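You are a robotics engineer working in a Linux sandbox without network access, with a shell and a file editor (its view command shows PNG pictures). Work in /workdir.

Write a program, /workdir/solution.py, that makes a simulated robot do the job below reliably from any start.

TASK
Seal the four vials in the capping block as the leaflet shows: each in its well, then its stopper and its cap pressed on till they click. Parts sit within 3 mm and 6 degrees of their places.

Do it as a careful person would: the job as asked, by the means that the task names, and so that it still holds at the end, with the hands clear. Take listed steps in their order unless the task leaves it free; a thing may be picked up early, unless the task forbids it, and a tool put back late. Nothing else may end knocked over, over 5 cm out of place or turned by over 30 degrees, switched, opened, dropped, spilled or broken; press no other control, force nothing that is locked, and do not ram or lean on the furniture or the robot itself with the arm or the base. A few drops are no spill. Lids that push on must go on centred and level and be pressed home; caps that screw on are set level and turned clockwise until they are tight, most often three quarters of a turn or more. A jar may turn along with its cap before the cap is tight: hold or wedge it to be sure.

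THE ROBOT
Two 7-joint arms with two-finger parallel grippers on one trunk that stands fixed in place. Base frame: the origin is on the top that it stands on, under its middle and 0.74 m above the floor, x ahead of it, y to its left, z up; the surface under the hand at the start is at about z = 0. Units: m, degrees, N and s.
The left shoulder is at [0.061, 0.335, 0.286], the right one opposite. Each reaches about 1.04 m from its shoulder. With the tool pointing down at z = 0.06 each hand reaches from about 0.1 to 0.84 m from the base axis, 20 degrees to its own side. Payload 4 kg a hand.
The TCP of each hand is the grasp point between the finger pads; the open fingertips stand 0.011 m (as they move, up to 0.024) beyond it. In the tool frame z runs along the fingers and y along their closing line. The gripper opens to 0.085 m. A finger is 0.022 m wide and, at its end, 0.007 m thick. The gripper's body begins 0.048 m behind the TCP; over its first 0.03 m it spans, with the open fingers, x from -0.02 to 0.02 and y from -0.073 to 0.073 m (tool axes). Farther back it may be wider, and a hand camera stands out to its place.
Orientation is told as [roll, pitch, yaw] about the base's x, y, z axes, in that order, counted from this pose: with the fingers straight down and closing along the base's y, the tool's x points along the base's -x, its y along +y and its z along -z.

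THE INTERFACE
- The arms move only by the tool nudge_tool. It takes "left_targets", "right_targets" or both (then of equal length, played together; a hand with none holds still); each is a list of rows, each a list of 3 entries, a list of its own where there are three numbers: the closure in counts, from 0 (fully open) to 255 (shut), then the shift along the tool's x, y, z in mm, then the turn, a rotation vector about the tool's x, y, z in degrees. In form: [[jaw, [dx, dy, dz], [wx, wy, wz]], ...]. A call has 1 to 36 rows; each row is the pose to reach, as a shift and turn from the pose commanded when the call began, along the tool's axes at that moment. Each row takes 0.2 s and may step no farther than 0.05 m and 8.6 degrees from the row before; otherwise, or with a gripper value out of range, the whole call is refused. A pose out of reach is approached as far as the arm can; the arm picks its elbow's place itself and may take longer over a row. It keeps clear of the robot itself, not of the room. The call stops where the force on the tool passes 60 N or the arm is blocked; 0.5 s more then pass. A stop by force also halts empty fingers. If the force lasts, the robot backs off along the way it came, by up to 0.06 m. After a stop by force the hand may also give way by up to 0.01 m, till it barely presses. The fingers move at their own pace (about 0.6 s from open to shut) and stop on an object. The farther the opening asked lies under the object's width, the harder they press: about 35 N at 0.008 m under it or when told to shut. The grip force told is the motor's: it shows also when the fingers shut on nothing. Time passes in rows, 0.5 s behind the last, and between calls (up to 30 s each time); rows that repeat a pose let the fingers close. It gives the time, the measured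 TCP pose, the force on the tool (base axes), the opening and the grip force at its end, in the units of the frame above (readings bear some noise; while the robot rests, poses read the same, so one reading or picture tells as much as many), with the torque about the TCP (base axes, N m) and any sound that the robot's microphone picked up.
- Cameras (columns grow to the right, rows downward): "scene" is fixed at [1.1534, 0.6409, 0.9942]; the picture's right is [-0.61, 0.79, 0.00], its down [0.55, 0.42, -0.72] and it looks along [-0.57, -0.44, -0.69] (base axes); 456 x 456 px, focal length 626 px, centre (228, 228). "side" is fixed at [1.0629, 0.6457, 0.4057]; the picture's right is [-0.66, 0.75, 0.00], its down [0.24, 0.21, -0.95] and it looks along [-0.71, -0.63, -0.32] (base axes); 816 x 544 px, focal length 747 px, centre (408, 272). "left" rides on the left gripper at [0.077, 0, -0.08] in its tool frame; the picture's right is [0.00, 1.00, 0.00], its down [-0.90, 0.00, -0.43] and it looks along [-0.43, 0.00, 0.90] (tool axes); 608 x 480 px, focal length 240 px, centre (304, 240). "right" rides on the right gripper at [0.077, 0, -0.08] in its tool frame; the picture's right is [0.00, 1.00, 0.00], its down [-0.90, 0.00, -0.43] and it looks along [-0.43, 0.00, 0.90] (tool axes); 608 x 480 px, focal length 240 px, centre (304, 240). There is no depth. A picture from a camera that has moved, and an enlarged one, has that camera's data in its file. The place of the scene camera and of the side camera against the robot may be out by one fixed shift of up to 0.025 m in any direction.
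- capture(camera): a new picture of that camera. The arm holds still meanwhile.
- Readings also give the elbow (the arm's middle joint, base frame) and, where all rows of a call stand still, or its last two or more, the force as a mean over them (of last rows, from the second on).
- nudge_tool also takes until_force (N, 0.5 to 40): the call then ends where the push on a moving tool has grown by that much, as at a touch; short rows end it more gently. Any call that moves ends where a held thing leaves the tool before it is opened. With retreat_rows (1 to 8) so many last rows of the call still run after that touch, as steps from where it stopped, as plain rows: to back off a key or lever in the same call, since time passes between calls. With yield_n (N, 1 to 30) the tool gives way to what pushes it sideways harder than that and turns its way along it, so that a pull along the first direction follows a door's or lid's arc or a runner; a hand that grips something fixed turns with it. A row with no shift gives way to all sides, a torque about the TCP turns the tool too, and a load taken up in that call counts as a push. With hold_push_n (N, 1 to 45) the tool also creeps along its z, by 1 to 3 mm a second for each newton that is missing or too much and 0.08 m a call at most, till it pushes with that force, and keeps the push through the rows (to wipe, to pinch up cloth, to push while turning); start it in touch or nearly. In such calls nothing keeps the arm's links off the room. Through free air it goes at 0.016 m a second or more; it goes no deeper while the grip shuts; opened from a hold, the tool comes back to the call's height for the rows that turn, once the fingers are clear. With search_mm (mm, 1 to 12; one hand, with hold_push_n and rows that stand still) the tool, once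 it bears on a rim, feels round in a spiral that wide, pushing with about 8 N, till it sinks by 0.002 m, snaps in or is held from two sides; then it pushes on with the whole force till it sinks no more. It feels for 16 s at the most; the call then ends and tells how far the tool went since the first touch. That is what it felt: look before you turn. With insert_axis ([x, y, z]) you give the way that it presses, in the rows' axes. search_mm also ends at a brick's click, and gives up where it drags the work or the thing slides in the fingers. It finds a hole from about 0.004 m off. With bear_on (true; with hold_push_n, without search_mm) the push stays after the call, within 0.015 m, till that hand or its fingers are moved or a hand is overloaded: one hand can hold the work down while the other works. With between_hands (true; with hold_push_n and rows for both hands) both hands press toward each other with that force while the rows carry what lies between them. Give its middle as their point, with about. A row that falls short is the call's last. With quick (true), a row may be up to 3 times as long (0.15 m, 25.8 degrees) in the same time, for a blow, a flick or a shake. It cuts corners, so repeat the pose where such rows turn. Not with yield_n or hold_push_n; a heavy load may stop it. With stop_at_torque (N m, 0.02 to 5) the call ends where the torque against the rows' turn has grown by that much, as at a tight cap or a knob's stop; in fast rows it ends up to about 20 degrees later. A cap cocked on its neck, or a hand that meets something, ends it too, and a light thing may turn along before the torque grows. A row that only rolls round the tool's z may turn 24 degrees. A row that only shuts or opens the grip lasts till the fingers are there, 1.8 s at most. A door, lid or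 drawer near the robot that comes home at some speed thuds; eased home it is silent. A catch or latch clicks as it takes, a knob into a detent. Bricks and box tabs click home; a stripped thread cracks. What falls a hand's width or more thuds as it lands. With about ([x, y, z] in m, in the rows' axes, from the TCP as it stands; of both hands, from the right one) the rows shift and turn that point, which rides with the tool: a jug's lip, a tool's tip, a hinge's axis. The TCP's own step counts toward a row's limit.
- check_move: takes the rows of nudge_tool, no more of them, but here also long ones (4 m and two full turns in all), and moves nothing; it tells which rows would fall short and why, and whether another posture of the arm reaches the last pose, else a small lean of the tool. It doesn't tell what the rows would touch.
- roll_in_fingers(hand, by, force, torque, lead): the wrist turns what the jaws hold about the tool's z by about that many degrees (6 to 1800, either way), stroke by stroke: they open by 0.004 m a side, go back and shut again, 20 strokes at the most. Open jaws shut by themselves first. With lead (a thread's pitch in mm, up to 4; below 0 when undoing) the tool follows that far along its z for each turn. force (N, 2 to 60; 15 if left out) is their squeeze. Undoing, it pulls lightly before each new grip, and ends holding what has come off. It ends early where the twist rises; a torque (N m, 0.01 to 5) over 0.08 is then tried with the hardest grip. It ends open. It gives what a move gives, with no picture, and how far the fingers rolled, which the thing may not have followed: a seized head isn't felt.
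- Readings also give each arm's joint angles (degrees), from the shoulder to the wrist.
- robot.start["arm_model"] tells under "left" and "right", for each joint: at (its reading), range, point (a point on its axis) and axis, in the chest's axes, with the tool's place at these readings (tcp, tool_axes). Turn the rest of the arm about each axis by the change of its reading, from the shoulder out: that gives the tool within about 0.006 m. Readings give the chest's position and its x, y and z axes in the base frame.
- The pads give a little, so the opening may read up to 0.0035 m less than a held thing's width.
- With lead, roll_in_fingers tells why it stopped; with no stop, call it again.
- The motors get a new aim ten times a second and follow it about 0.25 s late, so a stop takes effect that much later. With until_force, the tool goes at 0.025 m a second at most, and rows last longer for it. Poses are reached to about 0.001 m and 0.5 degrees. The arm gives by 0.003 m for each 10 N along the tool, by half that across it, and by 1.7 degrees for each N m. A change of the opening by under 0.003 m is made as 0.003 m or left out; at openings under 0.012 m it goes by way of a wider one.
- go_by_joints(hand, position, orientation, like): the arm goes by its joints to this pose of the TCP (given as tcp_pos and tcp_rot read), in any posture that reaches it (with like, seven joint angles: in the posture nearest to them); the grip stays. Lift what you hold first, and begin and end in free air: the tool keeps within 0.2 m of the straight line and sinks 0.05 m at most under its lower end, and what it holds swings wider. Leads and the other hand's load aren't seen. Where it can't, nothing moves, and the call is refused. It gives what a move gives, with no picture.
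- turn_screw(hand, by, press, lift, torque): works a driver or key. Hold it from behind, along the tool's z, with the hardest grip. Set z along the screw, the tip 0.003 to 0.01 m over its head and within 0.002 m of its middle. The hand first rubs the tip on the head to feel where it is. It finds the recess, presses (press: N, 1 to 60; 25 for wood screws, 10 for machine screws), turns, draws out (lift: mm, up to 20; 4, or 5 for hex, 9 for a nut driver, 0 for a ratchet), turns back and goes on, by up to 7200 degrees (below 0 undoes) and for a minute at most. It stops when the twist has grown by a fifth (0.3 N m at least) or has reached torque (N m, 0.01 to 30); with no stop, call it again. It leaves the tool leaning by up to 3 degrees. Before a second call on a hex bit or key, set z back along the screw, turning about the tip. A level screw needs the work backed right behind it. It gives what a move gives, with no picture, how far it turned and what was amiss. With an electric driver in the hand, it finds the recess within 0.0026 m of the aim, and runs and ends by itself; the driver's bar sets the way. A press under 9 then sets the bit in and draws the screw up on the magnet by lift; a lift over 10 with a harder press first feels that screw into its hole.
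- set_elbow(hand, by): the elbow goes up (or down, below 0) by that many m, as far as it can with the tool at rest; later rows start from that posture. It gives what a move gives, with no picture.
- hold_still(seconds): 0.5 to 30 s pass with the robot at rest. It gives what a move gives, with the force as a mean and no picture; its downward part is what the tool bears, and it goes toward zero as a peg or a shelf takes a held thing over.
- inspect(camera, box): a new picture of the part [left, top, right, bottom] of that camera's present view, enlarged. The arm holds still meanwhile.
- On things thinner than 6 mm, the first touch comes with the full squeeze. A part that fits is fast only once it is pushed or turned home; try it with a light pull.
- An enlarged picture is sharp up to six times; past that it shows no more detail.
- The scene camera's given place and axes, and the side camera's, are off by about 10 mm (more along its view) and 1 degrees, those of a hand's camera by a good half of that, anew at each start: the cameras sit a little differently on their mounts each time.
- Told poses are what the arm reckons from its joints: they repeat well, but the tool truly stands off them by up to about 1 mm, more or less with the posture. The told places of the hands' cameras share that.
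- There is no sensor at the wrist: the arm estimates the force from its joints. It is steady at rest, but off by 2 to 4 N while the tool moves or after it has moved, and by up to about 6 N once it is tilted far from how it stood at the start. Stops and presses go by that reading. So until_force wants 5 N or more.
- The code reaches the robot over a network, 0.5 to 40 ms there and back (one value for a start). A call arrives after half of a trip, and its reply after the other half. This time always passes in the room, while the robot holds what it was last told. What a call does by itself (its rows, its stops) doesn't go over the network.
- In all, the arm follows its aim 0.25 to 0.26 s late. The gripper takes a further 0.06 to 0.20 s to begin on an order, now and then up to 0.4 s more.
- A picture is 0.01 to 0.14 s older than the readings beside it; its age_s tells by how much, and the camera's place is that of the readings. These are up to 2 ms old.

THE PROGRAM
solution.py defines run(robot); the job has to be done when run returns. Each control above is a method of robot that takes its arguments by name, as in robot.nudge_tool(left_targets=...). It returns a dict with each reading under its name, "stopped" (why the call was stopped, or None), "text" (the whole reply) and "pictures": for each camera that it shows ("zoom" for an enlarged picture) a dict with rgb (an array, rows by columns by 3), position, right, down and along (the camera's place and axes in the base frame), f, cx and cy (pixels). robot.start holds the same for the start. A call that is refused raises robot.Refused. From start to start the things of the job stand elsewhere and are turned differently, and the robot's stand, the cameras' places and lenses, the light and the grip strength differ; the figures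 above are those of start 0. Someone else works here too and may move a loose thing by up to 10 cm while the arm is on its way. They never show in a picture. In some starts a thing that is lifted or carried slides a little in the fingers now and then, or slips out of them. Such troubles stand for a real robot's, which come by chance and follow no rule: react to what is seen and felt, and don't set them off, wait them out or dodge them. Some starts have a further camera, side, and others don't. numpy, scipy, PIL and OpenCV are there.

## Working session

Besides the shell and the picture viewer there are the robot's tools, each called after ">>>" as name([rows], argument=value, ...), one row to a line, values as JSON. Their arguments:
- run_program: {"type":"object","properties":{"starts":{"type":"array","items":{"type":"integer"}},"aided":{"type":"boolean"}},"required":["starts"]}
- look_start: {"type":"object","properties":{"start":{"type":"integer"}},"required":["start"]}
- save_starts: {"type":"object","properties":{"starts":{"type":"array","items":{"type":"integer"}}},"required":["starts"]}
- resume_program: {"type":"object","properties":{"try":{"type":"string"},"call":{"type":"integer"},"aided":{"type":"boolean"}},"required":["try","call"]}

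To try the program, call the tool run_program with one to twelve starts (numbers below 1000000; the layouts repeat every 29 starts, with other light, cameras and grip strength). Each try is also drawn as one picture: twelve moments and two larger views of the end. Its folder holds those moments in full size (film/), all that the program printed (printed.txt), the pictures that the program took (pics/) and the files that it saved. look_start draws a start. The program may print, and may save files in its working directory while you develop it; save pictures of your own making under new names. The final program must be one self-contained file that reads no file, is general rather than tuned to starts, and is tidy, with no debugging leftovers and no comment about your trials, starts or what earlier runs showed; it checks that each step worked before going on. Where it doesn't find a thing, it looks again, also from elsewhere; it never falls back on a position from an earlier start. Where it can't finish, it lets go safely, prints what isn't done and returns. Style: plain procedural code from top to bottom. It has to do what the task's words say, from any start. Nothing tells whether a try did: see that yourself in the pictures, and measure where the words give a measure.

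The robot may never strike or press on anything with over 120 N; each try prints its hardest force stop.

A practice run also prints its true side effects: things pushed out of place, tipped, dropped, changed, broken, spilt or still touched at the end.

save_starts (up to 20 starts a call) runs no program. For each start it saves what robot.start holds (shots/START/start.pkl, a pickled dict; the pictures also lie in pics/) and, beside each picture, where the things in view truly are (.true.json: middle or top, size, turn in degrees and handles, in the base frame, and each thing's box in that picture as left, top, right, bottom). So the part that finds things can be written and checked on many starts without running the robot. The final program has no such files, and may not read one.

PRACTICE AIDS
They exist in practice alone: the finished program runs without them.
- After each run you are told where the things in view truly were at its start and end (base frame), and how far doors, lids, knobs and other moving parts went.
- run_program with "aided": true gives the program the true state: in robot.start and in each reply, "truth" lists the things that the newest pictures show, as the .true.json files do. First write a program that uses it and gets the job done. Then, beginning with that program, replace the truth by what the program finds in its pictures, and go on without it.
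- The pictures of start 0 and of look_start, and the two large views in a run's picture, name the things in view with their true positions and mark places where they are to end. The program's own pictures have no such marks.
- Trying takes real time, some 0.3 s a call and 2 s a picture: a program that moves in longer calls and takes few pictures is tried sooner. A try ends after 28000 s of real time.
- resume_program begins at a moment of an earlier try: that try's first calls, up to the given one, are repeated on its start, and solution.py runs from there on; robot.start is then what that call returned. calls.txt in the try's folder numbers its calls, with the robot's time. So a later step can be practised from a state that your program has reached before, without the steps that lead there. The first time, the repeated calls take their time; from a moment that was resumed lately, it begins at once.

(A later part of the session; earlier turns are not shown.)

>>> run_program(starts=[29,31], aided=true)

```text
start 29: the program ran to its end; ended at 43 s after 88 calls; force stops 0; side effects: none; picture: runs/019_start29/film.png
truly, at the start (base frame, m): vial capping block middle [0.375, 0.1, 0.013], turned -180.0 degrees; large clear vial middle [0.501, -0.038, 0.044], turned 48.0 degrees; small amber vial middle [0.576, 0.259, 0.035], turned 58.0 degrees; small amber vial middle [0.699, 0.227, 0.035], turned 179.0 degrees; large clear vial middle [0.713, -0.037, 0.044], turned -5.0 degrees; orange vial stopper middle [0.517, 0.18, 0.006], turned 51.0 degrees; blue vial cap middle [0.27, -0.052, 0.007], turned -53.0 degrees; black vial stopper middle [0.134, -0.035, 0.006], turned 95.0 degrees; red vial cap middle [0.27, 0.203, 0.007], turned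 113.0 degrees; black vial stopper middle [0.073, 0.067, 0.006], turned -173.0 degrees; red vial cap middle [0.184, 0.105, 0.007], turned 78.0 degrees; orange vial stopper middle [0.012, -0.083, 0.006], turned 58.0 degrees; blue vial cap middle [0.406, 0.195, 0.007], turned -58.0 degrees; vial sealing leaflet middle [0.39, -0.241, 0.133], turned -174.0 degrees
truly, at the end (base frame, m): vial capping block middle [0.375, 0.1, 0.013], turned -180.0 degrees; large clear vial middle [0.501, -0.038, 0.044], turned 48.0 degrees; small amber vial middle [0.576, 0.259, 0.035], turned 58.0 degrees; small amber vial middle [0.699, 0.227, 0.035], turned 179.0 degrees; large clear vial middle [0.713, -0.037, 0.044], turned -5.0 degrees; orange vial stopper middle [0.517, 0.18, 0.006], turned 51.0 degrees; blue vial cap middle [0.27, -0.052, 0.007], turned -53.0 degrees; black vial stopper middle [0.134, -0.035, 0.006], turned 95.0 degrees; red vial cap middle [0.27, 0.203, 0.007], turned 113.0 degrees; black vial stopper middle [0.073, 0.067, 0.006], turned -173.0 degrees; red vial cap middle [0.184, 0.105, 0.007], turned 78.0 degrees; orange vial stopper middle [0.012, -0.083, 0.006], turned 58.0 degrees; blue vial cap middle [0.406, 0.195, 0.007], turned -58.0 degrees; vial sealing leaflet middle [0.39, -0.241, 0.133], turned -174.0 degrees
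Stopped: the left arm found no way to its parking place
Not done in well 1: vial, stopper, cap
Not done in well 2: vial, stopper, cap
Not done in well 3: vial, stopper, cap
Not done in well 4: vial, stopper, cap

start 31: the program ran to its end; ended at 495 s after 432 calls; force stops 0; side effects: none; picture: runs/019_start31/film.png
truly, at the start (base frame, m): vial capping block middle [0.136, 0.033, 0.013], turned 80.0 degrees; large clear vial middle [0.198, 0.35, 0.044], turned 51.0 degrees; small amber vial middle [0.247, 0.019, 0.035], turned 10.0 degrees; small amber vial middle [0.372, 0.407, 0.035], turned -80.0 degrees; large clear vial middle [0.049, 0.432, 0.044], turned 5.0 degrees; orange vial stopper middle [0.244, 0.198, 0.006], turned 138.0 degrees; blue vial cap middle [0.228, -0.271, 0.007], turned 90.0 degrees; black vial stopper middle [0.173, 0.275, 0.006], turned 114.0 degrees; red vial cap middle [0.385, 0.135, 0.007], turned 149.0 degrees; black vial stopper middle [0.021, 0.14, 0.006], turned 32.0 degrees; red vial cap middle [0.291, -0.125, 0.007], turned -118.0 degrees; orange vial stopper middle [0.28, 0.088, 0.006], turned 139.0 degrees; blue vial cap middle [0.365, -0.149, 0.007], turned -120.0 degrees; vial sealing leaflet middle [0.543, 0.152, 0.133], turned -91.0 degrees; cracked brown pump rotor middle [0.37, 0.515, 0.018], turned -90.0 degrees; white pump rotor middle [0.37, 0.605, 0.018], turned -90.0 degrees
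truly, at the end (base frame, m): vial capping block middle [0.136, 0.033, 0.013], turned 80.0 degrees; large clear vial middle [0.155, 0.133, 0.05], turned 49.0 degrees; small amber vial middle [0.142, 0.067, 0.041], turned 25.0 degrees; small amber vial middle [0.13, 0.0, 0.041], turned 132.0 degrees; large clear vial middle [0.117, -0.068, 0.05], turned -167.0 degrees; orange vial stopper middle [0.155, 0.133, 0.092], turned 147.0 degrees; blue vial cap middle [0.117, -0.068, 0.094], turned 82.0 degrees; black vial stopper middle [0.13, 0.0, 0.074], turned 109.0 degrees; red vial cap middle [0.142, 0.067, 0.076], turned 171.0 degrees; black vial stopper middle [0.142, 0.067, 0.074], turned 15.0 degrees; red vial cap middle [0.13, 0.0, 0.076], turned -89.0 degrees; orange vial stopper middle [0.117, -0.068, 0.092], turned 71.0 degrees; blue vial cap middle [0.155, 0.133, 0.094], turned -127.0 degrees; syrup pump leaflet middle [0.549, 0.695, 0.133], turned -90.0 degrees; white pump rotor middle [0.37, 0.605, 0.018], turned -90.0 degrees; brass pump nut middle [0.37, 0.675, 0.007], turned 180.0 degrees
All four vials are sealed.
```

```bash
cd /workdir && cat runs/019_start29/log.txt | head -80; cat runs/019_start29/printed.txt; wc -l src/*
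```

```text
   1.3 l n1  -> [ 0.416  0.351  0.35   0.    -0.1  ] err [ 0.2  0.  -0.5] F[0.7, 0.1, -0.9] w0.0852 g0 elb0.297  
   2.0 r n1  -> [ 0.376 -0.022  0.35   0.     0.   ] err [-0.3 -0.7  0.6] F[-0.1, -0.1, -1.5] w0.0852 g0 elb0.008  
   3.9 r n5  -> [  0.347  -0.214   0.35  352.      0.   ] err [-0.1  0.5 -0.5] F[0.8, 2.3, -1.6] w0.0000 g27 elb0.005  
   6.1 l n7  -> [  0.347   0.214   0.35  308.      0.   ] err [-0.9 -0.1  0.6] F[0.1, 0.9, -0.2] w0.0000 g28 elb0.326  
   elbow [[0.059 0.33  0.707] [0.18 0.48 0.66]]
   8.6 r n1  -> [  0.347  -0.214   0.35  352.      0.   ] err [ 0.1  0.4 -0.4] F[0.6, 1.3, -1.7] w0.0000 g28 elb0.005  
   9.6 l n1  -> [  0.347   0.214   0.35  308.      0.   ] err [-0.1  0.   0.3] F[0.0, -0.6, 1.4] w0.0000 g28 elb0.206  
   elbow [[0.059 0.33  0.707] [0.19 0.48 0.66]]
  11.4 l n1  -> [  0.347   0.214   0.35  308.      0.   ] err [0.1 0.3 0.3] F[-0.7, -0.9, 0.8] w0.0000 g28 elb0.215  
   elbow [[0.059 0.33  0.707] [0.18 0.48 0.66]]
   shot 0
   check (row 6: joint 6, 7 at its end (1 is at the shoulder); short by 0.001 m and 6.0 degrees; another posture of the arm reach
   check (row 6: joint 6, 7 at its end (1 is at the shoulder); short by 0.001 m and 6.0 degrees; another posture of the arm reach
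   check (row 6: joint 6, 7 at its end (1 is at the shoulder); short by 0.001 m and 6.0 degrees; another posture of the arm reach
   check (row 6: joint 6, 7 at its end (1 is at the shoulder); short by 0.001 m and 6.0 degrees; another posture of the arm reach
   check (row 6: joint 6, 7 at its end (1 is at the shoulder); short by 0.001 m and 6.0 degrees; another posture of the arm reach
   check (row 6: joint 6, 7 at its end (1 is at the shoulder); short by 0.001 m and 6.0 degrees; another posture of the arm reach
   check (row 6: joint 6, 7 at its end (1 is at the shoulder); short by 0.001 m and 6.0 degrees; another posture of the arm reach
   check (row 6: joint 6, 7 at its end (1 is at the shoulder); short by 0.001 m and 6.0 degrees; another posture of the arm reach
   check (row 6: joint 6, 7 at its end (1 is at the shoulder); short by 0.001 m and 8.0 degrees; another posture of the arm reach
   check (row 6: joint 6, 7 at its end (1 is at the shoulder); short by 0.001 m and 8.0 degrees; another posture of the arm reach
   check (row 6: joint 6, 7 at its end (1 is at the shoulder); short by 0.001 m and 8.0 degrees; another posture of the arm reach
   check (row 6: joint 6, 7 at its end (1 is at the shoulder); short by 0.001 m and 8.0 degrees; another posture of the arm reach
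   check (row 6: joint 6, 7 at its end (1 is at the shoulder); short by 0.001 m and 7.0 degrees; another posture of the arm reach
   check (row 6: joint 6, 7 at its end (1 is at the shoulder); short by 0.001 m and 7.0 degrees; another posture of the arm reach
   check (row 6: joint 6, 7 at its end (1 is at the shoulder); short by 0.001 m and 7.0 degrees; another posture of the arm reach
   check (row 6: joint 6, 7 at its end (1 is at the shoulder); short by 0.001 m and 7.0 degrees; another posture of the arm reach
   check (row 5: joint 6, 7 at its end (1 is at the shoulder); short by 0.001 m and 8.0 degrees; another posture of the arm reach
   check (row 5: joint 6, 7 at its end (1 is at the shoulder); short by 0.001 m and 8.0 degrees; another posture of the arm reach
   check (row 5: joint 6, 7 at its end (1 is at the shoulder); short by 0.001 m and 8.0 degrees; another posture of the arm reach
   check (row 5: joint 6, 7 at its end (1 is at the shoulder); short by 0.001 m and 8.0 degrees; another posture of the arm reach
  14.7 r n1  -> [  0.347  -0.214   0.35  352.      0.   ] err [ 0.1  0.4 -0.4] F[0.6, 1.2, -1.7] w0.0000 g27 elb0.005  
   shot 1
  17.0 r n8  -> [  0.347  -0.214   0.35  292.      0.   ] err [ 0.1 -0.5  0.2] F[-0.3, 0.1, -1.3] w0.0000 g27 elb0.005  
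   shot 2
  19.4 r n8  -> [  0.347  -0.214   0.35  232.      0.   ] err [ 0.2 -0.3 -0.2] F[0.3, 1.1, -1.3] w0.0000 g27 elb0.005  
   shot 3
  21.8 r n8  -> [  0.347  -0.214   0.35  172.      0.   ] err [-0.2 -0.   0.4] F[1.3, 0.1, -0.5] w0.0000 g28 elb0.006  
   shot 4
  24.2 r n8  -> [  0.347  -0.214   0.35  112.      0.   ] err [ 0.3 -0.   0. ] F[0.6, 0.2, 0.0] w0.0000 g27 elb0.005  
   shot 5
  26.7 r n8  -> [ 0.347 -0.214  0.35  52.     0.   ] err [ 0.4 -0.2 -0.2] F[1.6, 0.3, -0.3] w0.0000 g28 elb0.005  
   shot 6
  STOCK [ 0.375  0.101 -0.117] 11 [blue cap]
  37.2 r n17  -> [  0.317  -0.636   0.44  130.      0.   ] err [0.6 1.  0.9] F[-0.4, 0.6, -1.1] w0.0000 g28 elb0.028  
  39.3 l n6  -> [  0.201   0.065   0.35  268.      0.   ] err [ 0.3  0.5 -0.3] F[0.9, 1.3, -0.5] w0.0000 g27 elb0.225  
   elbow [[0.055 0.34  0.706] [0.25 0.38 0.66]]
   shot 7
   check (row 3: joint 1, 7 at its end (1 is at the shoulder); short by 0.001 m and 4.0 degrees; another posture of the arm reach
   check (row 3: joint 1, 7 at its end (1 is at the shoulder); short by 0.001 m and 4.0 degrees; another posture of the arm reach
   check (row 3: joint 1, 7 at its end (1 is at the shoulder); short by 0.001 m and 4.0 degrees; another posture of the arm reach
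   check (row 3: joint 1, 7 at its end (1 is at the shoulder); short by 0.001 m and 4.0 degrees; another posture of the arm reach
   check (row 3: joint 1, 7 at its end (1 is at the shoulder); short by 0.001 m and 4.0 degrees; another posture of the arm reach
   check (row 3: joint 1, 7 at its end (1 is at the shoulder); short by 0.001 m and 4.0 degrees; another posture of the arm reach
   check (row 3: joint 1, 7 at its end (1 is at the shoulder); short by 0.001 m and 4.0 degrees; another posture of the arm reach
   check (row 3: joint 1, 7 at its end (1 is at the shoulder); short by 0.001 m and 4.0 degrees; another posture of the arm reach
   check (row 3: joint 1, 7 at its end (1 is at the shoulder); short by 0.002 m and 4.0 degrees; another posture of the arm reach
   check (row 3: joint 1, 7 at its end (1 is at the shoulder); short by 0.002 m and 4.0 degrees; another posture of the arm reach
   check (row 3: joint 1, 7 at its end (1 is at the shoulder); short by 0.002 m and 4.0 degrees; another posture of the arm reach
   check (row 3: joint 1, 7 at its end (1 is at the shoulder); short by 0.002 m and 4.0 degrees; another posture of the arm reach
   check (row 3: joint 1, 7 at its end (1 is at the shoulder); short by 0.002 m and 4.0 degrees; another posture of the arm reach
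   check (row 3: joint 1, 7 at its end (1 is at the shoulder); short by 0.002 m and 4.0 degrees; another posture of the arm reach
   check (row 3: joint 1, 7 at its end (1 is at the shoulder); short by 0.002 m and 4.0 degrees; another posture of the arm reach
   check (row 3: joint 1, 7 at its end (1 is at the shoulder); short by 0.002 m and 4.0 degrees; another posture of the arm reach
   check (row 3: joint 1, 7 at its end (1 is at the shoulder); short by 0.002 m and 12.0 degrees; another posture of the arm reac
   check (row 3: joint 1, 7 at its end (1 is at the shoulder); short by 0.002 m and 12.0 degrees; another posture of the arm reac
   check (row 3: joint 1, 7 at its end (1 is at the shoulder); short by 0.002 m and 12.0 degrees; another posture of the arm reac
   check (row 3: joint 1, 7 at its end (1 is at the shoulder); short by 0.002 m and 12.0 degrees; another posture of the arm reac
  STOCK [0.374 0.101 0.072] 12 [] [[blue cap [ 0.269 -0.051]] [red cap [0.183 0.106]] [black stopper [ 0.134 -0.035]] [clear vial [ 0.499 -0.037]] [black stopper [0.073 0.068]] [orange stopper [0.515 0.18 ]] [red cap [0.269 0.204]] [orange stopper [ 0.012 -0.082]] [amber vial [0.574 0.259]] [amber vial [0.696 0.228]] [blue cap [0.404 0.196]] [clear vial [ 0.711 -0.036]]]
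   check (row 2: joint 1, 7 at its end (1 is at the shoulder); short by 0.021 m and 0.0 degrees; another posture of the arm reach
   check (row 4: joint 6, 7 at its end (1 is at the shoulder); short by 0.007 m and 1.0 degrees; another posture of the arm reach
   check (row 2: joint 1, 7 at its end (1 is at the shoulder); short by 0.021 m and 0.0 degrees; another posture of the arm reach
   check (row 4: joint 6, 7 at its end (1 is at the shoulder); short by 0.009 m and 1.0 degrees; another posture of the arm reach
   check (row 2: joint 1, 7 at its end (1 is at the shoulder); short by 0.021 m and 0.0 degrees; another posture of the arm reach
   check (row 4: joint 6, 7 at its end (1 is at the shoulder); short by 0.007 m and 1.0 degrees; another posture of the arm reach
   check (row 2: joint 1, 7 at its end (1 is at the shoulder); short by 0.021 m and 0.0 degrees; another posture of the arm reach
   check (row 4: joint 6, 7 at its end (1 is at the shoulder); short by 0.009 m and 1.0 degrees; another posture of the arm reach
cpu 13Stopped: the left arm found no way to its parking place
Not done in well 1: vial, stopper, cap
Not done in well 2: vial, stopper, cap
Not done in well 3: vial, stopper, cap
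Not done in well 4: vial, stopper, cap
   36 src/a2.py
   51 src/a_head.py
  390 src/b_plan.py
  130 src/c_move.py
  194 src/d_see.py
  364 src/e_job.py
   43 src/y_log.py
  140 src/z_aided.py
   31 src/z_margin.py
   10 src/z_wall.py
 1389 total
```

```bash
cd /workdir && cat src/a_head.py src/a2.py src/b_plan.py
```

```text
"""Seal four vials in the capping block: first the vials, then the stoppers, then the caps."""
import itertools

import cv2
import numpy as np
from scipy import ndimage
from scipy.optimize import least_squares
from scipy.spatial import ConvexHull
from scipy.spatial.transform import Rotation

# ---------------------------------------------------------------- the job (metres, degrees, newtons)

PARTS = {
    'clear vial': dict(role='vial', ring='blue', radius=0.0245, height=0.088, hold=0.060),
    'amber vial': dict(role='vial', ring='red', radius=0.0210, height=0.070, hold=0.052),
    'orange stopper': dict(role='stopper', ring='blue', radius=0.0155, height=0.012, hold=0.0060),
    'black stopper': dict(role='stopper', ring='red', radius=0.0135, height=0.012, hold=0.0060),
    'blue cap': dict(role='cap', ring='blue', radius=0.0180, height=0.014, hold=0.0035),
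    'red cap': dict(role='cap', ring='red', radius=0.0160, height=0.014, hold=0.0035),
}
ROLES = ('vial', 'stopper', 'cap')
WELLS = ((-0.102, 'blue'), (-0.034, 'red'), (0.034, 'red'), (0.102, 'blue'))
RINGS = {'blue': (0.0272, 0.0312), 'red': (0.0237, 0.0277)}
MOUTH_Z = {'blue': 0.094, 'red': 0.076}
BLOCK_HALF = np.array([0.14, 0.038])
BLOCK_TOP, WELL_FLOOR = 0.026, 0.006

# ---------------------------------------------------------------- the robot

HANDS = ('left', 'right')
SIDE = {'left': -1, 'right': 1}
BASE = {'left': np.array([0.06, 0.33]), 'right': np.array([0.06, -0.33])}
SHOULDER_Z, UPPER_ARM, FOREARM, WRIST_TO_TCP = 0.2858, 0.4208, 0.3143, 0.3095
JOINT_LOW = np.array([-165, -6, 14, -80, -100, -166])
JOINT_HIGH = np.array([165, 110, 142, 80, 110, 166])
TOOL_DOWN = np.diag([-1.0, 1.0, -1.0])
UP = np.array([0.0, 0.0, 1.0])
HIGH_Z = 0.35
TILTS = (0, 12, -12, 24, -24, 33, -33)
LOOK_OFFSET = np.array([0.010, 0.0, 0.080])
MOUNT_PLAY = np.array([0.007, 0.007, 0.012, 0.012, 0.012, 0.012, 0.006])

FIRST_STOP = (22, 0.31)
OTHER_STOPS = ((-45, 0.33), (-100, 0.30), (62, 0.30), (-150, 0.30), (20, 0.55))

state = {}


class Stuck(Exception):
    """The job cannot go on."""


# ---------------------------------------------------------------- how things look
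# trait: the mix of log colours in which a thing stands out; on, off: circles (radius, z) on it and beside it;
# least: the share of such a circle that has to stand out; edges: circles (radius, z, half) where its outline
# is sharp; red, hue, shade, mottle: the bounds of its colour.

BLUE, RED, PALE = np.array([-1, 0, 1]), np.array([1, -0.5, -0.5]), np.ones(3) / 3
ALL, NEAR, FAR = 0, 1, -1
ANY = (-np.inf, np.inf)
LOOKS = {
    'clear vial': dict(trait=PALE / 0.3, on=(0.0133, 0.088), off=((0.0195, 0.088), (0.007, 0.088)), hollow=True,
                       edges=((0.016, 0.088, ALL), (0.0108, 0.088, ALL)),
                       least=0.62, red=(-0.2, 0.2), hue=ANY, shade=(0.25, 1.0), mottle=0.15),
    'amber vial': dict(trait=RED / 0.3, on=(0.015, 0.048), off=((0.027, 0.060), (0.027, 0.002)),
                       edges=((0.01375, 0.070, ALL), (0.009, 0.070, ALL), (0.0208, 0.045, FAR)),
                       least=0.86, red=(0.18, 0.72), hue=(0.05, 0.38), shade=(-1.1, -0.15), mottle=0.6),
    'orange stopper': dict(trait=RED / 0.5, on=(0.0115, 0.012), off=((0.0195, 0.012), (0.0195, 0.005)),
                           edges=((0.0151, 0.012, FAR), (0.0151, 0.008, NEAR)),
                           least=0.86, red=(0.5, 1.3), hue=(0.2, 0.42), shade=(-0.35, 0.3), mottle=0.12),
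    'black stopper': dict(trait=-PALE / 0.25, on=(0.0100, 0.012), off=((0.0170, 0.012), (0.0170, 0.005)),
                          edges=((0.0131, 0.012, FAR), (0.0131, 0.008, NEAR)),
                          least=0.86, red=(-0.17, 0.17), hue=ANY, shade=(-0.95, -0.3), mottle=0.1),
    'blue cap': dict(trait=BLUE / 0.5, on=(0.014, 0.014), off=((0.022, 0.014), (0.022, 0)),
                     edges=((0.0173, 0.014, FAR), (0.0173, 0, NEAR)),
                     least=0.86, red=(-1.2, -0.25), hue=ANY, shade=(-0.45, 0.4), mottle=0.15),
    'red cap': dict(trait=RED / 0.5, on=(0.012, 0.014), off=((0.020, 0.014), (0.020, 0)),
                    edges=((0.0152, 0.014, FAR), (0.0152, 0, NEAR)),
                    least=0.86, red=(0.3, 1.6), hue=(-0.15, 0.15), shade=(-0.55, 0.4), mottle=0.15),
    'blue ring': dict(trait=BLUE / 0.3, on=(0.0292, 0.026), off=((0.0345, 0.026), (0.023, 0.026)), hollow=True,
                      edges=((0.0274, 0.026, ALL), (0.0313, 0.026, ALL)),
                      least=0.35, red=ANY, hue=ANY, shade=ANY, mottle=1),
    'red ring': dict(trait=RED / 0.3, on=(0.0257, 0.026), off=((0.031, 0.026), (0.020, 0.026)), hollow=True,
                     edges=((0.0240, 0.026, ALL), (0.0277, 0.026, ALL)),
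                     least=0.35, red=ANY, hue=ANY, shade=ANY, mottle=1),
}
RING_KINDS = ('blue ring', 'red ring')

# ---------------------------------------------------------------- kinematics
# A pose is [x, y, z, yaw, tilt]. The tilt is about the closing line, so the pads stay upright.

def turn_z(degrees):
    a = np.radians(np.asarray(degrees, float))
    c, s, o = np.cos(a), np.sin(a), np.zeros_like(a)
    return np.stack([c, -s, o, s, c, o, o, o, o + 1], -1).reshape(a.shape + (3, 3))


def turn_y(degrees):
    a = np.radians(np.asarray(degrees, float))
    c, s, o = np.cos(a), np.sin(a), np.zeros_like(a)
    return np.stack([c, o, s, o, o + 1, o, -s, o, c], -1).reshape(a.shape + (3, 3))


def axes_of(pose):
    return turn_z(pose[..., 3]) @ turn_y(pose[..., 4]) @ TOOL_DOWN


def wrap(degrees):
    return (degrees + 180) % 360 - 180


def raised(pose, by):
    return pose + np.array([0, 0, by, 0, 0])


def posture(hand, pose):
    """Joints (all but the upper arm's twist), elbow and wrist of the arm with its elbow straight up."""
    axes = axes_of(pose)
    shoulder = np.r_[BASE[hand], SHOULDER_Z]
    wrist = pose[..., :3] - WRIST_TO_TCP * axes[..., 2]
    d = wrist - shoulder
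    swing = np.degrees(np.arctan2(d[..., 1], d[..., 0]))
    out, span = np.hypot(d[..., 0], d[..., 1]), np.linalg.norm(d, axis=-1)
    bend = np.degrees(np.arccos(np.clip(
        (span ** 2 - UPPER_ARM ** 2 - FOREARM ** 2) / (2 * UPPER_ARM * FOREARM), -1, 1)))
    lean = np.degrees(np.arctan2(out, d[..., 2]) - np.arccos(np.clip(
        (span ** 2 + UPPER_ARM ** 2 - FOREARM ** 2) / (2 * UPPER_ARM * span), -1, 1)))
    m = turn_y(-lean - bend) @ turn_z(-swing) @ axes @ turn_z(180)
    sign = np.where(m[..., 0, 2] < 0, -1, 1)
    twist = np.degrees(np.arctan2(sign * m[..., 1, 2], sign * m[..., 0, 2]))
    pitch = sign * np.degrees(np.arccos(np.clip(m[..., 2, 2], -1, 1)))
    roll = np.degrees(np.arctan2(sign * m[..., 2, 1], -sign * m[..., 2, 0]))
    elbow = shoulder + UPPER_ARM * (turn_z(swing) @ turn_y(lean))[..., 2]
    return np.stack([swing, lean, bend, twist, pitch, roll], -1), elbow, wrist


def to_polar(hand, pose):
    """[swing, wrist's distance from the base, TCP's height, yaw counted from the arm, tilt]"""
    d = posture(hand, pose)[2][:2] - BASE[hand]
    swing = np.degrees(np.arctan2(d[1], d[0]))
    return np.array([swing, np.hypot(*d), pose[2], wrap(pose[3] - swing - 180), pose[4]])


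def from_polar(hand, polar):
    swing, out, z, yaw, tilt = np.moveaxis(np.asarray(polar, float), -1, 0)
    yaw = yaw + swing + 180
    back = WRIST_TO_TCP * np.sin(np.radians(tilt))
    x = BASE[hand][0] + out * np.cos(np.radians(swing)) - back * np.cos(np.radians(yaw))
    y = BASE[hand][1] + out * np.sin(np.radians(swing)) - back * np.sin(np.radians(yaw))
    return np.stack([x, y, z, yaw, tilt], -1)


def parking(hand):
    return from_polar(hand, [-50 * SIDE[hand], 0.40, 0.44, 0, 0])


def other(hand):
    return 'left' if hand == 'right' else 'right'


def fingertip(opening):
    """How far the fingertips stand beyond the TCP."""
    return np.sqrt(0.057 ** 2 - (opening / 2 - 0.0059) ** 2) - 0.0327


# ---------------------------------------------------------------- clearance

def hand_balls(opening):
    """The gripper, its camera and the wrist as balls [x, y, z, radius] in the tool's frame."""
    half, tip = 500 * opening, 1000 * fingertip(opening)
    finger = [(6, half + 4, tip - 5, 5), (-6, half + 4, tip - 5, 5), (4, half + 7, tip - 18, 8),
              (-4, half + 7, tip - 18, 8), (0, half + 8, tip - 34, 12), (0, half + 14, tip - 52, 17),
              (0, half / 2 + 33, -48, 17), (0, 52, -68, 17), (0, 25, -72, 22)]
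    body = [(0, 0, z, 40) for z in (-90, -125, -160, -200, -240)] + [(0, 0, -280, 48), (0, 0, -310, 54)]
    camera = [(83, 0, -98, 18), (58, 0, -105, 16), (-38, 0, -92, 18), (-38, 0, -112, 18),
              (60, -25, -155, 22), (60, 0, -155, 22), (60, 25, -155, 22)]
    return np.array(finger + [(x, -y, z, r) for x, y, z, r in finger] + body + camera) / 1000


def arm_balls(hand, poses, opening):
    """Centres and radii of balls that cover the hand, and of those that cover the arm's two long links."""
    balls = hand_balls(opening)
    gripper = poses[:, None, :3] + np.einsum('nij,kj->nki', axes_of(poses), balls[:, :3])
    _, elbow, wrist = posture(hand, poses)
    shoulder = np.r_[BASE[hand], SHOULDER_Z]
    links = [shoulder + t * (elbow - shoulder) for t in np.linspace(0, 1, 6)]
    links += [elbow + t * (wrist - elbow) for t in (0.2, 0.4, 0.6, 0.8)]
    return gripper, balls[:, 3], np.stack(links, 1), np.array([0.06] + [0.052] * 4 + [0.065] + [0.05] * 4)


def gap_to_post(points, centre, radius, top):
    aside = np.hypot(points[..., 0] - centre[0], points[..., 1] - centre[1]) - radius
    above = points[..., 2] - top
    return np.hypot(np.maximum(aside, 0), np.maximum(above, 0)) + np.minimum(np.maximum(aside, above), 0)


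def gap_to_box(points, centre, half):
    d = np.abs(points - centre) - half
    return np.linalg.norm(np.maximum(d, 0), axis=-1) + np.minimum(d.max(-1), 0)


def gap_to_rod(points, a, b, radius):
    t = np.clip((points - a) @ (b - a) / ((b - a) @ (b - a)), 0, 1)
    return np.linalg.norm(points - a - t[..., None] * (b - a), axis=-1) - radius


def gap_to_mast(points):
    return np.minimum.reduce([gap_to_post(points, (0, 0), 0.05, 0.05),
                              gap_to_box(points, np.array([-0.023, 0, 0.078]), np.array([0.091, 0.03, 0.025])),
                              gap_to_rod(points, 0.1 * UP, np.array([-0.12, 0, 0.8]), 0.022)])


def gap_to_base(points, hand):
    return np.minimum.reduce([gap_to_post(points, BASE[hand], 0.046, 0.2),
                              gap_to_rod(points, np.r_[BASE[hand], 0.22], np.r_[BASE[hand], SHOULDER_Z], 0.055),
                              gap_to_box(points, np.r_[BASE[hand] - [0.03, 0], 0.04], np.array([0.024, 0.022, 0.055]))])


def gap_to_arm(points, hand, pose):
    _, elbow, wrist = posture(hand, pose)
    shoulder, axes = np.r_[BASE[hand], SHOULDER_Z], axes_of(pose)
    return np.minimum.reduce([
        gap_to_base(points, hand), gap_to_rod(points, shoulder, elbow, 0.056), gap_to_rod(points, elbow, wrist, 0.06),
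        gap_to_rod(points, wrist, pose[:3] - 0.04 * axes[:, 2], 0.068),
        gap_to_rod(points, pose[:3] + axes @ [0.06, 0, -0.16], pose[:3] + axes @ [0.07, 0, -0.1], 0.05)])


def gap_to_block(points):
    x, y, yaw = state['block']
    return gap_to_box((points - [x, y, 0]) @ turn_z(yaw), np.zeros(3), np.r_[BLOCK_HALF, BLOCK_TOP])


def well_place(index):
    x, y, yaw = state['block']
    return np.array([x, y]) + WELLS[index][0] * turn_z(yaw)[:2, 0]


def posts(skip=None):
    """What stands on the bench and in the wells, as (centre, radius, top), but for what stands at skip."""
    found = [(p['at'], PARTS[p['kind']]['radius'], PARTS[p['kind']]['height']) for p in state['parts']]
    for index, (_, ring) in enumerate(WELLS):
        if state['done'][index]:
            found.append((well_place(index), RINGS[ring][0] - 0.0027, MOUTH_Z[ring] - 0.014))
            found.append((well_place(index), 0.018, MOUTH_Z[ring] + 0.008))
    return [p for p in found if skip is None or np.hypot(*(p[0] - skip)) > 0.012]


def outside_work_area(points):
    """How far points lie outside the outline of everything that belongs to the job."""
    edges = state['area']
    return (points[..., :2] @ edges[:, :2].T + edges[:, 2]).max(-1)


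def survey_poses(hand, poses, opening, skip=None, load=None, idle=None):
    """For each pose: spare joint range, room to the robot, room to things, reach into unknown ground."""
    joints = posture(hand, poses)[0]
    spare = np.minimum(joints - JOINT_LOW, JOINT_HIGH - joints).min(-1)
    points, radii, links, link_radii = arm_balls(hand, poses, opening)
    if load is not None:
        part = PARTS[load['kind']]
        foot = poses[:, :3] + axes_of(poses) @ load['foot']
        heights = np.linspace(0.005, part['height'] - 0.005, 4)
        points = np.concatenate([points, foot[:, None] + heights[:, None] * UP], 1)
        radii = np.r_[radii, [part['radius']] * 4]
    idle = state['pose'][other(hand)] if idle is None else idle
    everything, all_radii = np.concatenate([points, links], 1), np.r_[radii, link_radii]
    body = np.minimum(gap_to_mast(everything), gap_to_arm(everything, other(hand), idle) - 0.006) - all_radii
    own = gap_to_base(points, hand) - radii
    body = np.minimum(body.min(1), own.min(1))
    things, unknown = np.full(len(poses), 1.0), np.zeros(len(poses))
    if state['block'] is not None:
        gaps = [gap_to_block(points)] + [gap_to_post(points, *p) for p in posts(skip)]
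        things = (np.minimum.reduce(gaps) - radii).min(1)
        # Beyond the work area anything may stand, such as a leaflet that leans back from it.
        beyond = 0.87 * (outside_work_area(points) - 0.04) - 0.5 * points[..., 2]
        unknown = np.maximum(np.minimum(beyond, 0.28 - points[..., 2]) + radii, 0).max(1)
    return spare, body, things, unknown


def risk(spare, body, things, unknown, least=0.003):
    """A cost for poses that grows as their margins shrink, and is infinite where one is used up."""
    cost = (np.maximum(1 - spare / 8, 0) + 4 * np.maximum(1 - body / 0.04, 0) ** 2
            + 5 * np.maximum(1 - things / (least + 0.013), 0) ** 2 + 30 * unknown)
    return np.where((spare < 0) | (body < 0.008) | (things < least), np.inf, cost)


# ---------------------------------------------------------------- routes

def line(a, b, count):
    return a + np.linspace(0, 1, count)[:, None] * (b - a)


def route_shape(hand, start, goal, height, near, far, timing):
    """Up, round the base at a distance between near and far, and down; timing says when the hand turns."""
    a, b = to_polar(hand, start), to_polar(hand, goal)
    s = np.linspace(0, 1, 21)
    middle = line(a, b, len(s))
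    share = min(abs(b[0] - a[0]), 175) / 180
    chord = a[1] * b[1] * np.sinc(share) / (a[1] * s * np.sinc(s * share) + b[1] * (1 - s) * np.sinc((1 - s) * share))
    middle[:, 1], middle[:, 2] = np.clip(chord, near, far), np.maximum(middle[:, 2], height)
    middle[:, 3:] = a[3:] + np.clip((s - timing[0]) / (timing[1] - timing[0]), 0, 1)[:, None] * (b - a)[3:]
    over_a, over_b = np.r_[a[:2], middle[0, 2], a[3:]], np.r_[b[:2], middle[-1, 2], b[3:]]
    polar = np.concatenate([line(a, over_a, 4), line(over_a, middle[0], 6)[1:-1], middle,
                            line(middle[-1], over_b, 6)[1:-1], line(over_b, b, 4)])
    in_reach = SHOULDER_Z + np.sqrt(np.maximum(0.726 ** 2 - polar[:, 1] ** 2, 0))
    polar[1:-1, 2] = np.minimum(polar[:, 2], in_reach - WRIST_TO_TCP * np.cos(np.radians(polar[:, 4])))[1:-1]
    return from_polar(hand, polar)


def routes(hand, start, goal, opening, load=None, idle=None):
    """Clear routes between two poses, the best first, as (cost, poses)."""
    heights = (0.15, 0.19, 0.25, HIGH_Z + (0.03 if load else 0))
    bounds = ((0.24, 1), (0.30, 1), (0.37, 1), (0.24, 0.26), (0.3, 0.36), (0.20, 0.21))
    timings = ((0, 1), (0.55, 1), (0, 0.45))
    ends = survey_poses(hand, np.array([start, goal]), opening, load=load, idle=idle)
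    found = []
    for height, (near, far), timing in itertools.product(heights, bounds, timings):
        poses = route_shape(hand, start, goal, height, near, far, timing)
        steps = np.abs(np.diff(posture(hand, poses)[0], axis=0))
        if steps.max() > 45:
            continue
        spare, body, things, unknown = survey_poses(hand, poses, opening, load=load, idle=idle)
        # A route is not blamed for the tightness of its own ends.
        danger = risk(spare - min(ends[0].min() - 1, 0), body - min(ends[1].min() - 0.012, 0),
                      things - min(ends[2].min() - 0.013, 0), np.maximum(unknown - ends[3].max(), 0) * 4, 0.01).max()
        if np.isfinite(danger):
            cost = danger + steps.max(1).sum() / 300 + height * (4 if load else 1)
            found.append((cost, poses))
            if danger < 0.25 and len(found) >= 3:
                break
    return sorted(found, key=lambda r: r[0])


# ---------------------------------------------------------------- grasps

def foot_in_hand(kind, tilt):
    """Where the middle of a part's foot lies in the tool's frame when it is held as planned."""
    part, t = PARTS[kind], np.radians(tilt)
    down = np.array([-np.sin(t), 0, np.cos(t)])
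    if part['role'] == 'vial':
        return part['hold'] * down
    aside = 0.008 * np.sin(t)
    above = max(part['hold'], 0.0025 + (0.011 - abs(aside)) * abs(np.sin(t)))
    return np.array([-aside, 0, fingertip(2 * part['radius'])]) + above * down


def pose_with(point, offset, yaw, tilt):
    """The pose that brings a point given in the tool's frame to a point in the room."""
    angles = np.stack(np.broadcast_arrays(0.0, 0.0, 0.0, yaw, tilt), -1)
    angles[..., :3] = point - axes_of(angles) @ offset
    return angles


def stations(kind, at, rest, top, yaw, tilt):
    """The poses for taking or setting down a part that rests at a height: look, above and down."""
    part = PARTS[kind]
    down = pose_with(np.r_[at, rest], foot_in_hand(kind, tilt), yaw, tilt)
    lift = max(top - rest, 0) + 0.012 if top < rest + part['height'] - 0.001 else top + 0.034 - down[..., 2].max()
    look = pose_with(np.r_[at, top], LOOK_OFFSET, yaw, tilt)
    look[..., 2] = np.maximum(look[..., 2], down[..., 2] + lift + 0.005)
    return look, raised(down, lift), down


def approaches(hand, kind, at, rest, top, tilt, margin):
    """The cost of each yaw for working at a place, as (cost, yaw), the best first."""
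    yaws = np.arange(-180, 180, 7.5)
    look, above, down = stations(kind, at, rest, top, yaws, tilt)
    poses = np.concatenate([look, above, (above + down) / 2, down])
    cost = risk(*survey_poses(hand, poses, open_for(kind, margin), skip=at, idle=parking(other(hand))))
    cost = cost.reshape(4, -1).max(0)
    joints = posture(hand, poses)[0].reshape(4, len(yaws), 6)
    cost += (np.abs(joints[..., 3]).max(0) / 70) ** 2 + np.ptp(joints, axis=0).max(-1) / 60
    cost[np.ptp(joints, axis=0).max(-1) > 70] = np.inf
    return [(cost[k], yaws[k]) for k in np.argsort(cost) if np.isfinite(cost[k])]


def seat_of(kind):
    """The height of a part's foot in its place, and of the rim that it has to enter."""
    part = PARTS[kind]
    if part['role'] == 'vial':
        return WELL_FLOOR, BLOCK_TOP
    mouth = MOUTH_Z[part['ring']]
    return (mouth - 0.007, mouth) if part['role'] == 'stopper' else (mouth - 0.006, mouth + 0.004)


def open_for(kind, margin):
    return 2 * (PARTS[kind]['radius'] + margin)


def transfers(part, target, well=None):
    """Ways to take a part from the bench and set it down in a well or on the bench, the best first."""
    kind, found = part['kind'], []
    on_bench = (0, PARTS[kind]['height'])
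    seat = on_bench if well is None else seat_of(kind)
    for tilt, hand in itertools.product(TILTS if well is None else TILTS[:5], HANDS):
        leaning = ((tilt / 24) ** 2 + abs(tilt) / 30) * (0.5 if well is None else 1)
        if found and leaning > min(t['cost'] for t in found) + 0.5:
            break
        takes = (hand, tilt) not in part['barred'] and approaches(hand, kind, part['at'], *on_bench, tilt, 0.008)
        puts = takes and approaches(hand, kind, target, *seat, tilt, 0.005)
        if not puts:
            continue
        rolls = [posture(hand, stations(kind, at, 0, 0.03, np.array([y for _, y in ways]), tilt)[0])[0][:, 5]
                 for at, ways in ((part['at'], takes), (target, puts))]
        now = posture(hand, state['pose'][hand])[0][5]
        cost = (np.array(takes)[:, :1] + np.array(puts)[:, 0] + leaning
                + (np.abs(rolls[0] - now)[:, None] + np.abs(rolls[0][:, None] - rolls[1])) / 400
                + 0.5 * (hand != state['active']))
        for _ in range(5):
            i, j = np.unravel_index(cost.argmin(), cost.shape)
            if np.isfinite(cost[i, j]):
                found.append(dict(cost=cost[i, j], part=part, target=target, well=well, seat=seat,
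                                  hand=hand, tilt=tilt, take=takes[i][1], put=puts[j][1]))
                cost[np.ix_(np.abs(rolls[0] - rolls[0][i]) < 25, np.abs(rolls[1] - rolls[1][j]) < 25)] = np.inf
    return sorted(found, key=lambda t: t['cost'])


def stage_of(kind):
    return ROLES.index(PARTS[kind]['role'])


def deliveries(part):
    """Ways to bring a part straight to a well that waits for it, the best first."""
    wells = [index for index, (_, ring) in enumerate(WELLS)
             if ring == PARTS[part['kind']]['ring'] and state['done'][index] == stage_of(part['kind'])]
    return sorted((t for well in wells for t in transfers(part, well_place(well), well)), key=lambda t: t['cost'])


def cost_in_its_turn(part, at):
    """What it would cost to deliver a part from a place once its turn has come and the block is full."""
    stage, now = stage_of(part['kind']), dict(parts=state['parts'], done=state['done'], active=state['active'])
    moved = dict(part, at=at, barred=part['barred'] if at is part['at'] else set())
    state.update(parts=[p for p in now['parts'] if p is not part and stage_of(p['kind']) > stage], active=None)
    costs = []
    for well, (_, ring) in enumerate(WELLS):
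        if ring == PARTS[part['kind']]['ring'] and now['done'][well] <= stage:
            state['done'] = [stage if index == well else stage + 1 for index in range(4)]
            costs.append(min([t['cost'] for t in transfers(moved, well_place(well), well)], default=np.inf))
    state.update(now)
    return max(costs)


def free_spots(kind):
    """Places in the work area where the bench was seen bare and nothing stands near, the nearest to the block first."""
    grid = np.mgrid[-0.1:0.8:0.04, -0.8:0.8:0.04, 0:1].reshape(3, -1).T
    room = np.minimum.reduce([gap_to_block(grid) - 0.07, gap_to_mast(grid) - 0.09, -0.01 - outside_work_area(grid),
                              *(gap_to_base(grid, hand) - 0.08 for hand in HANDS),
                              *(gap_to_post(grid, *p) - 0.035 - PARTS[kind]['radius'] for p in posts())])
    patch = np.concatenate([radius * spokes(12) for radius in (0.008, 0.02, 0.032, 0.044)])
    bare = [at[:2] for at in grid[room > 0]
            if sum(in_sight(view, at + patch).all() and np.ptp(sample(view, at + patch) @ PALE) < 0.35
                   for view in state['overview']) >= 2]
    return sorted(bare, key=lambda at: np.hypot(*(at - state['block'][:2])))


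def relays(part):
    """Ways to move a part to a free spot from which it can be delivered, the best first."""
    found, tried = [], []
    for at in free_spots(part['kind']):
        if all(np.hypot(*(at - before)) > 0.07 for before in tried):
            tried.append(at)
            ways = transfers(part, at)
            onward = cost_in_its_turn(part, at) if ways else np.inf
            found += [dict(t, cost=t['cost'] + onward) for t in ways if np.isfinite(onward)]
    return sorted(found, key=lambda t: t['cost'])


def carries(plan):
    """The stations of a transfer, and the clear routes between them."""
    part, kind, now = plan['part'], plan['part']['kind'], state['parts']
    take = stations(kind, part['at'], 0, PARTS[kind]['height'], plan['take'], plan['tilt'])
    put = stations(kind, plan['target'], *plan['seat'], plan['put'], plan['tilt'])
    state['parts'] = [p for p in now if p is not part]
    ways = routes(plan['hand'], take[1], put[0], open_for(kind, 0), dict(kind=kind, foot=foot_in_hand(kind, plan['tilt'])),
                  parking(other(plan['hand'])))
    state['parts'] = now
    return take, put, [way for _, way in ways]
```

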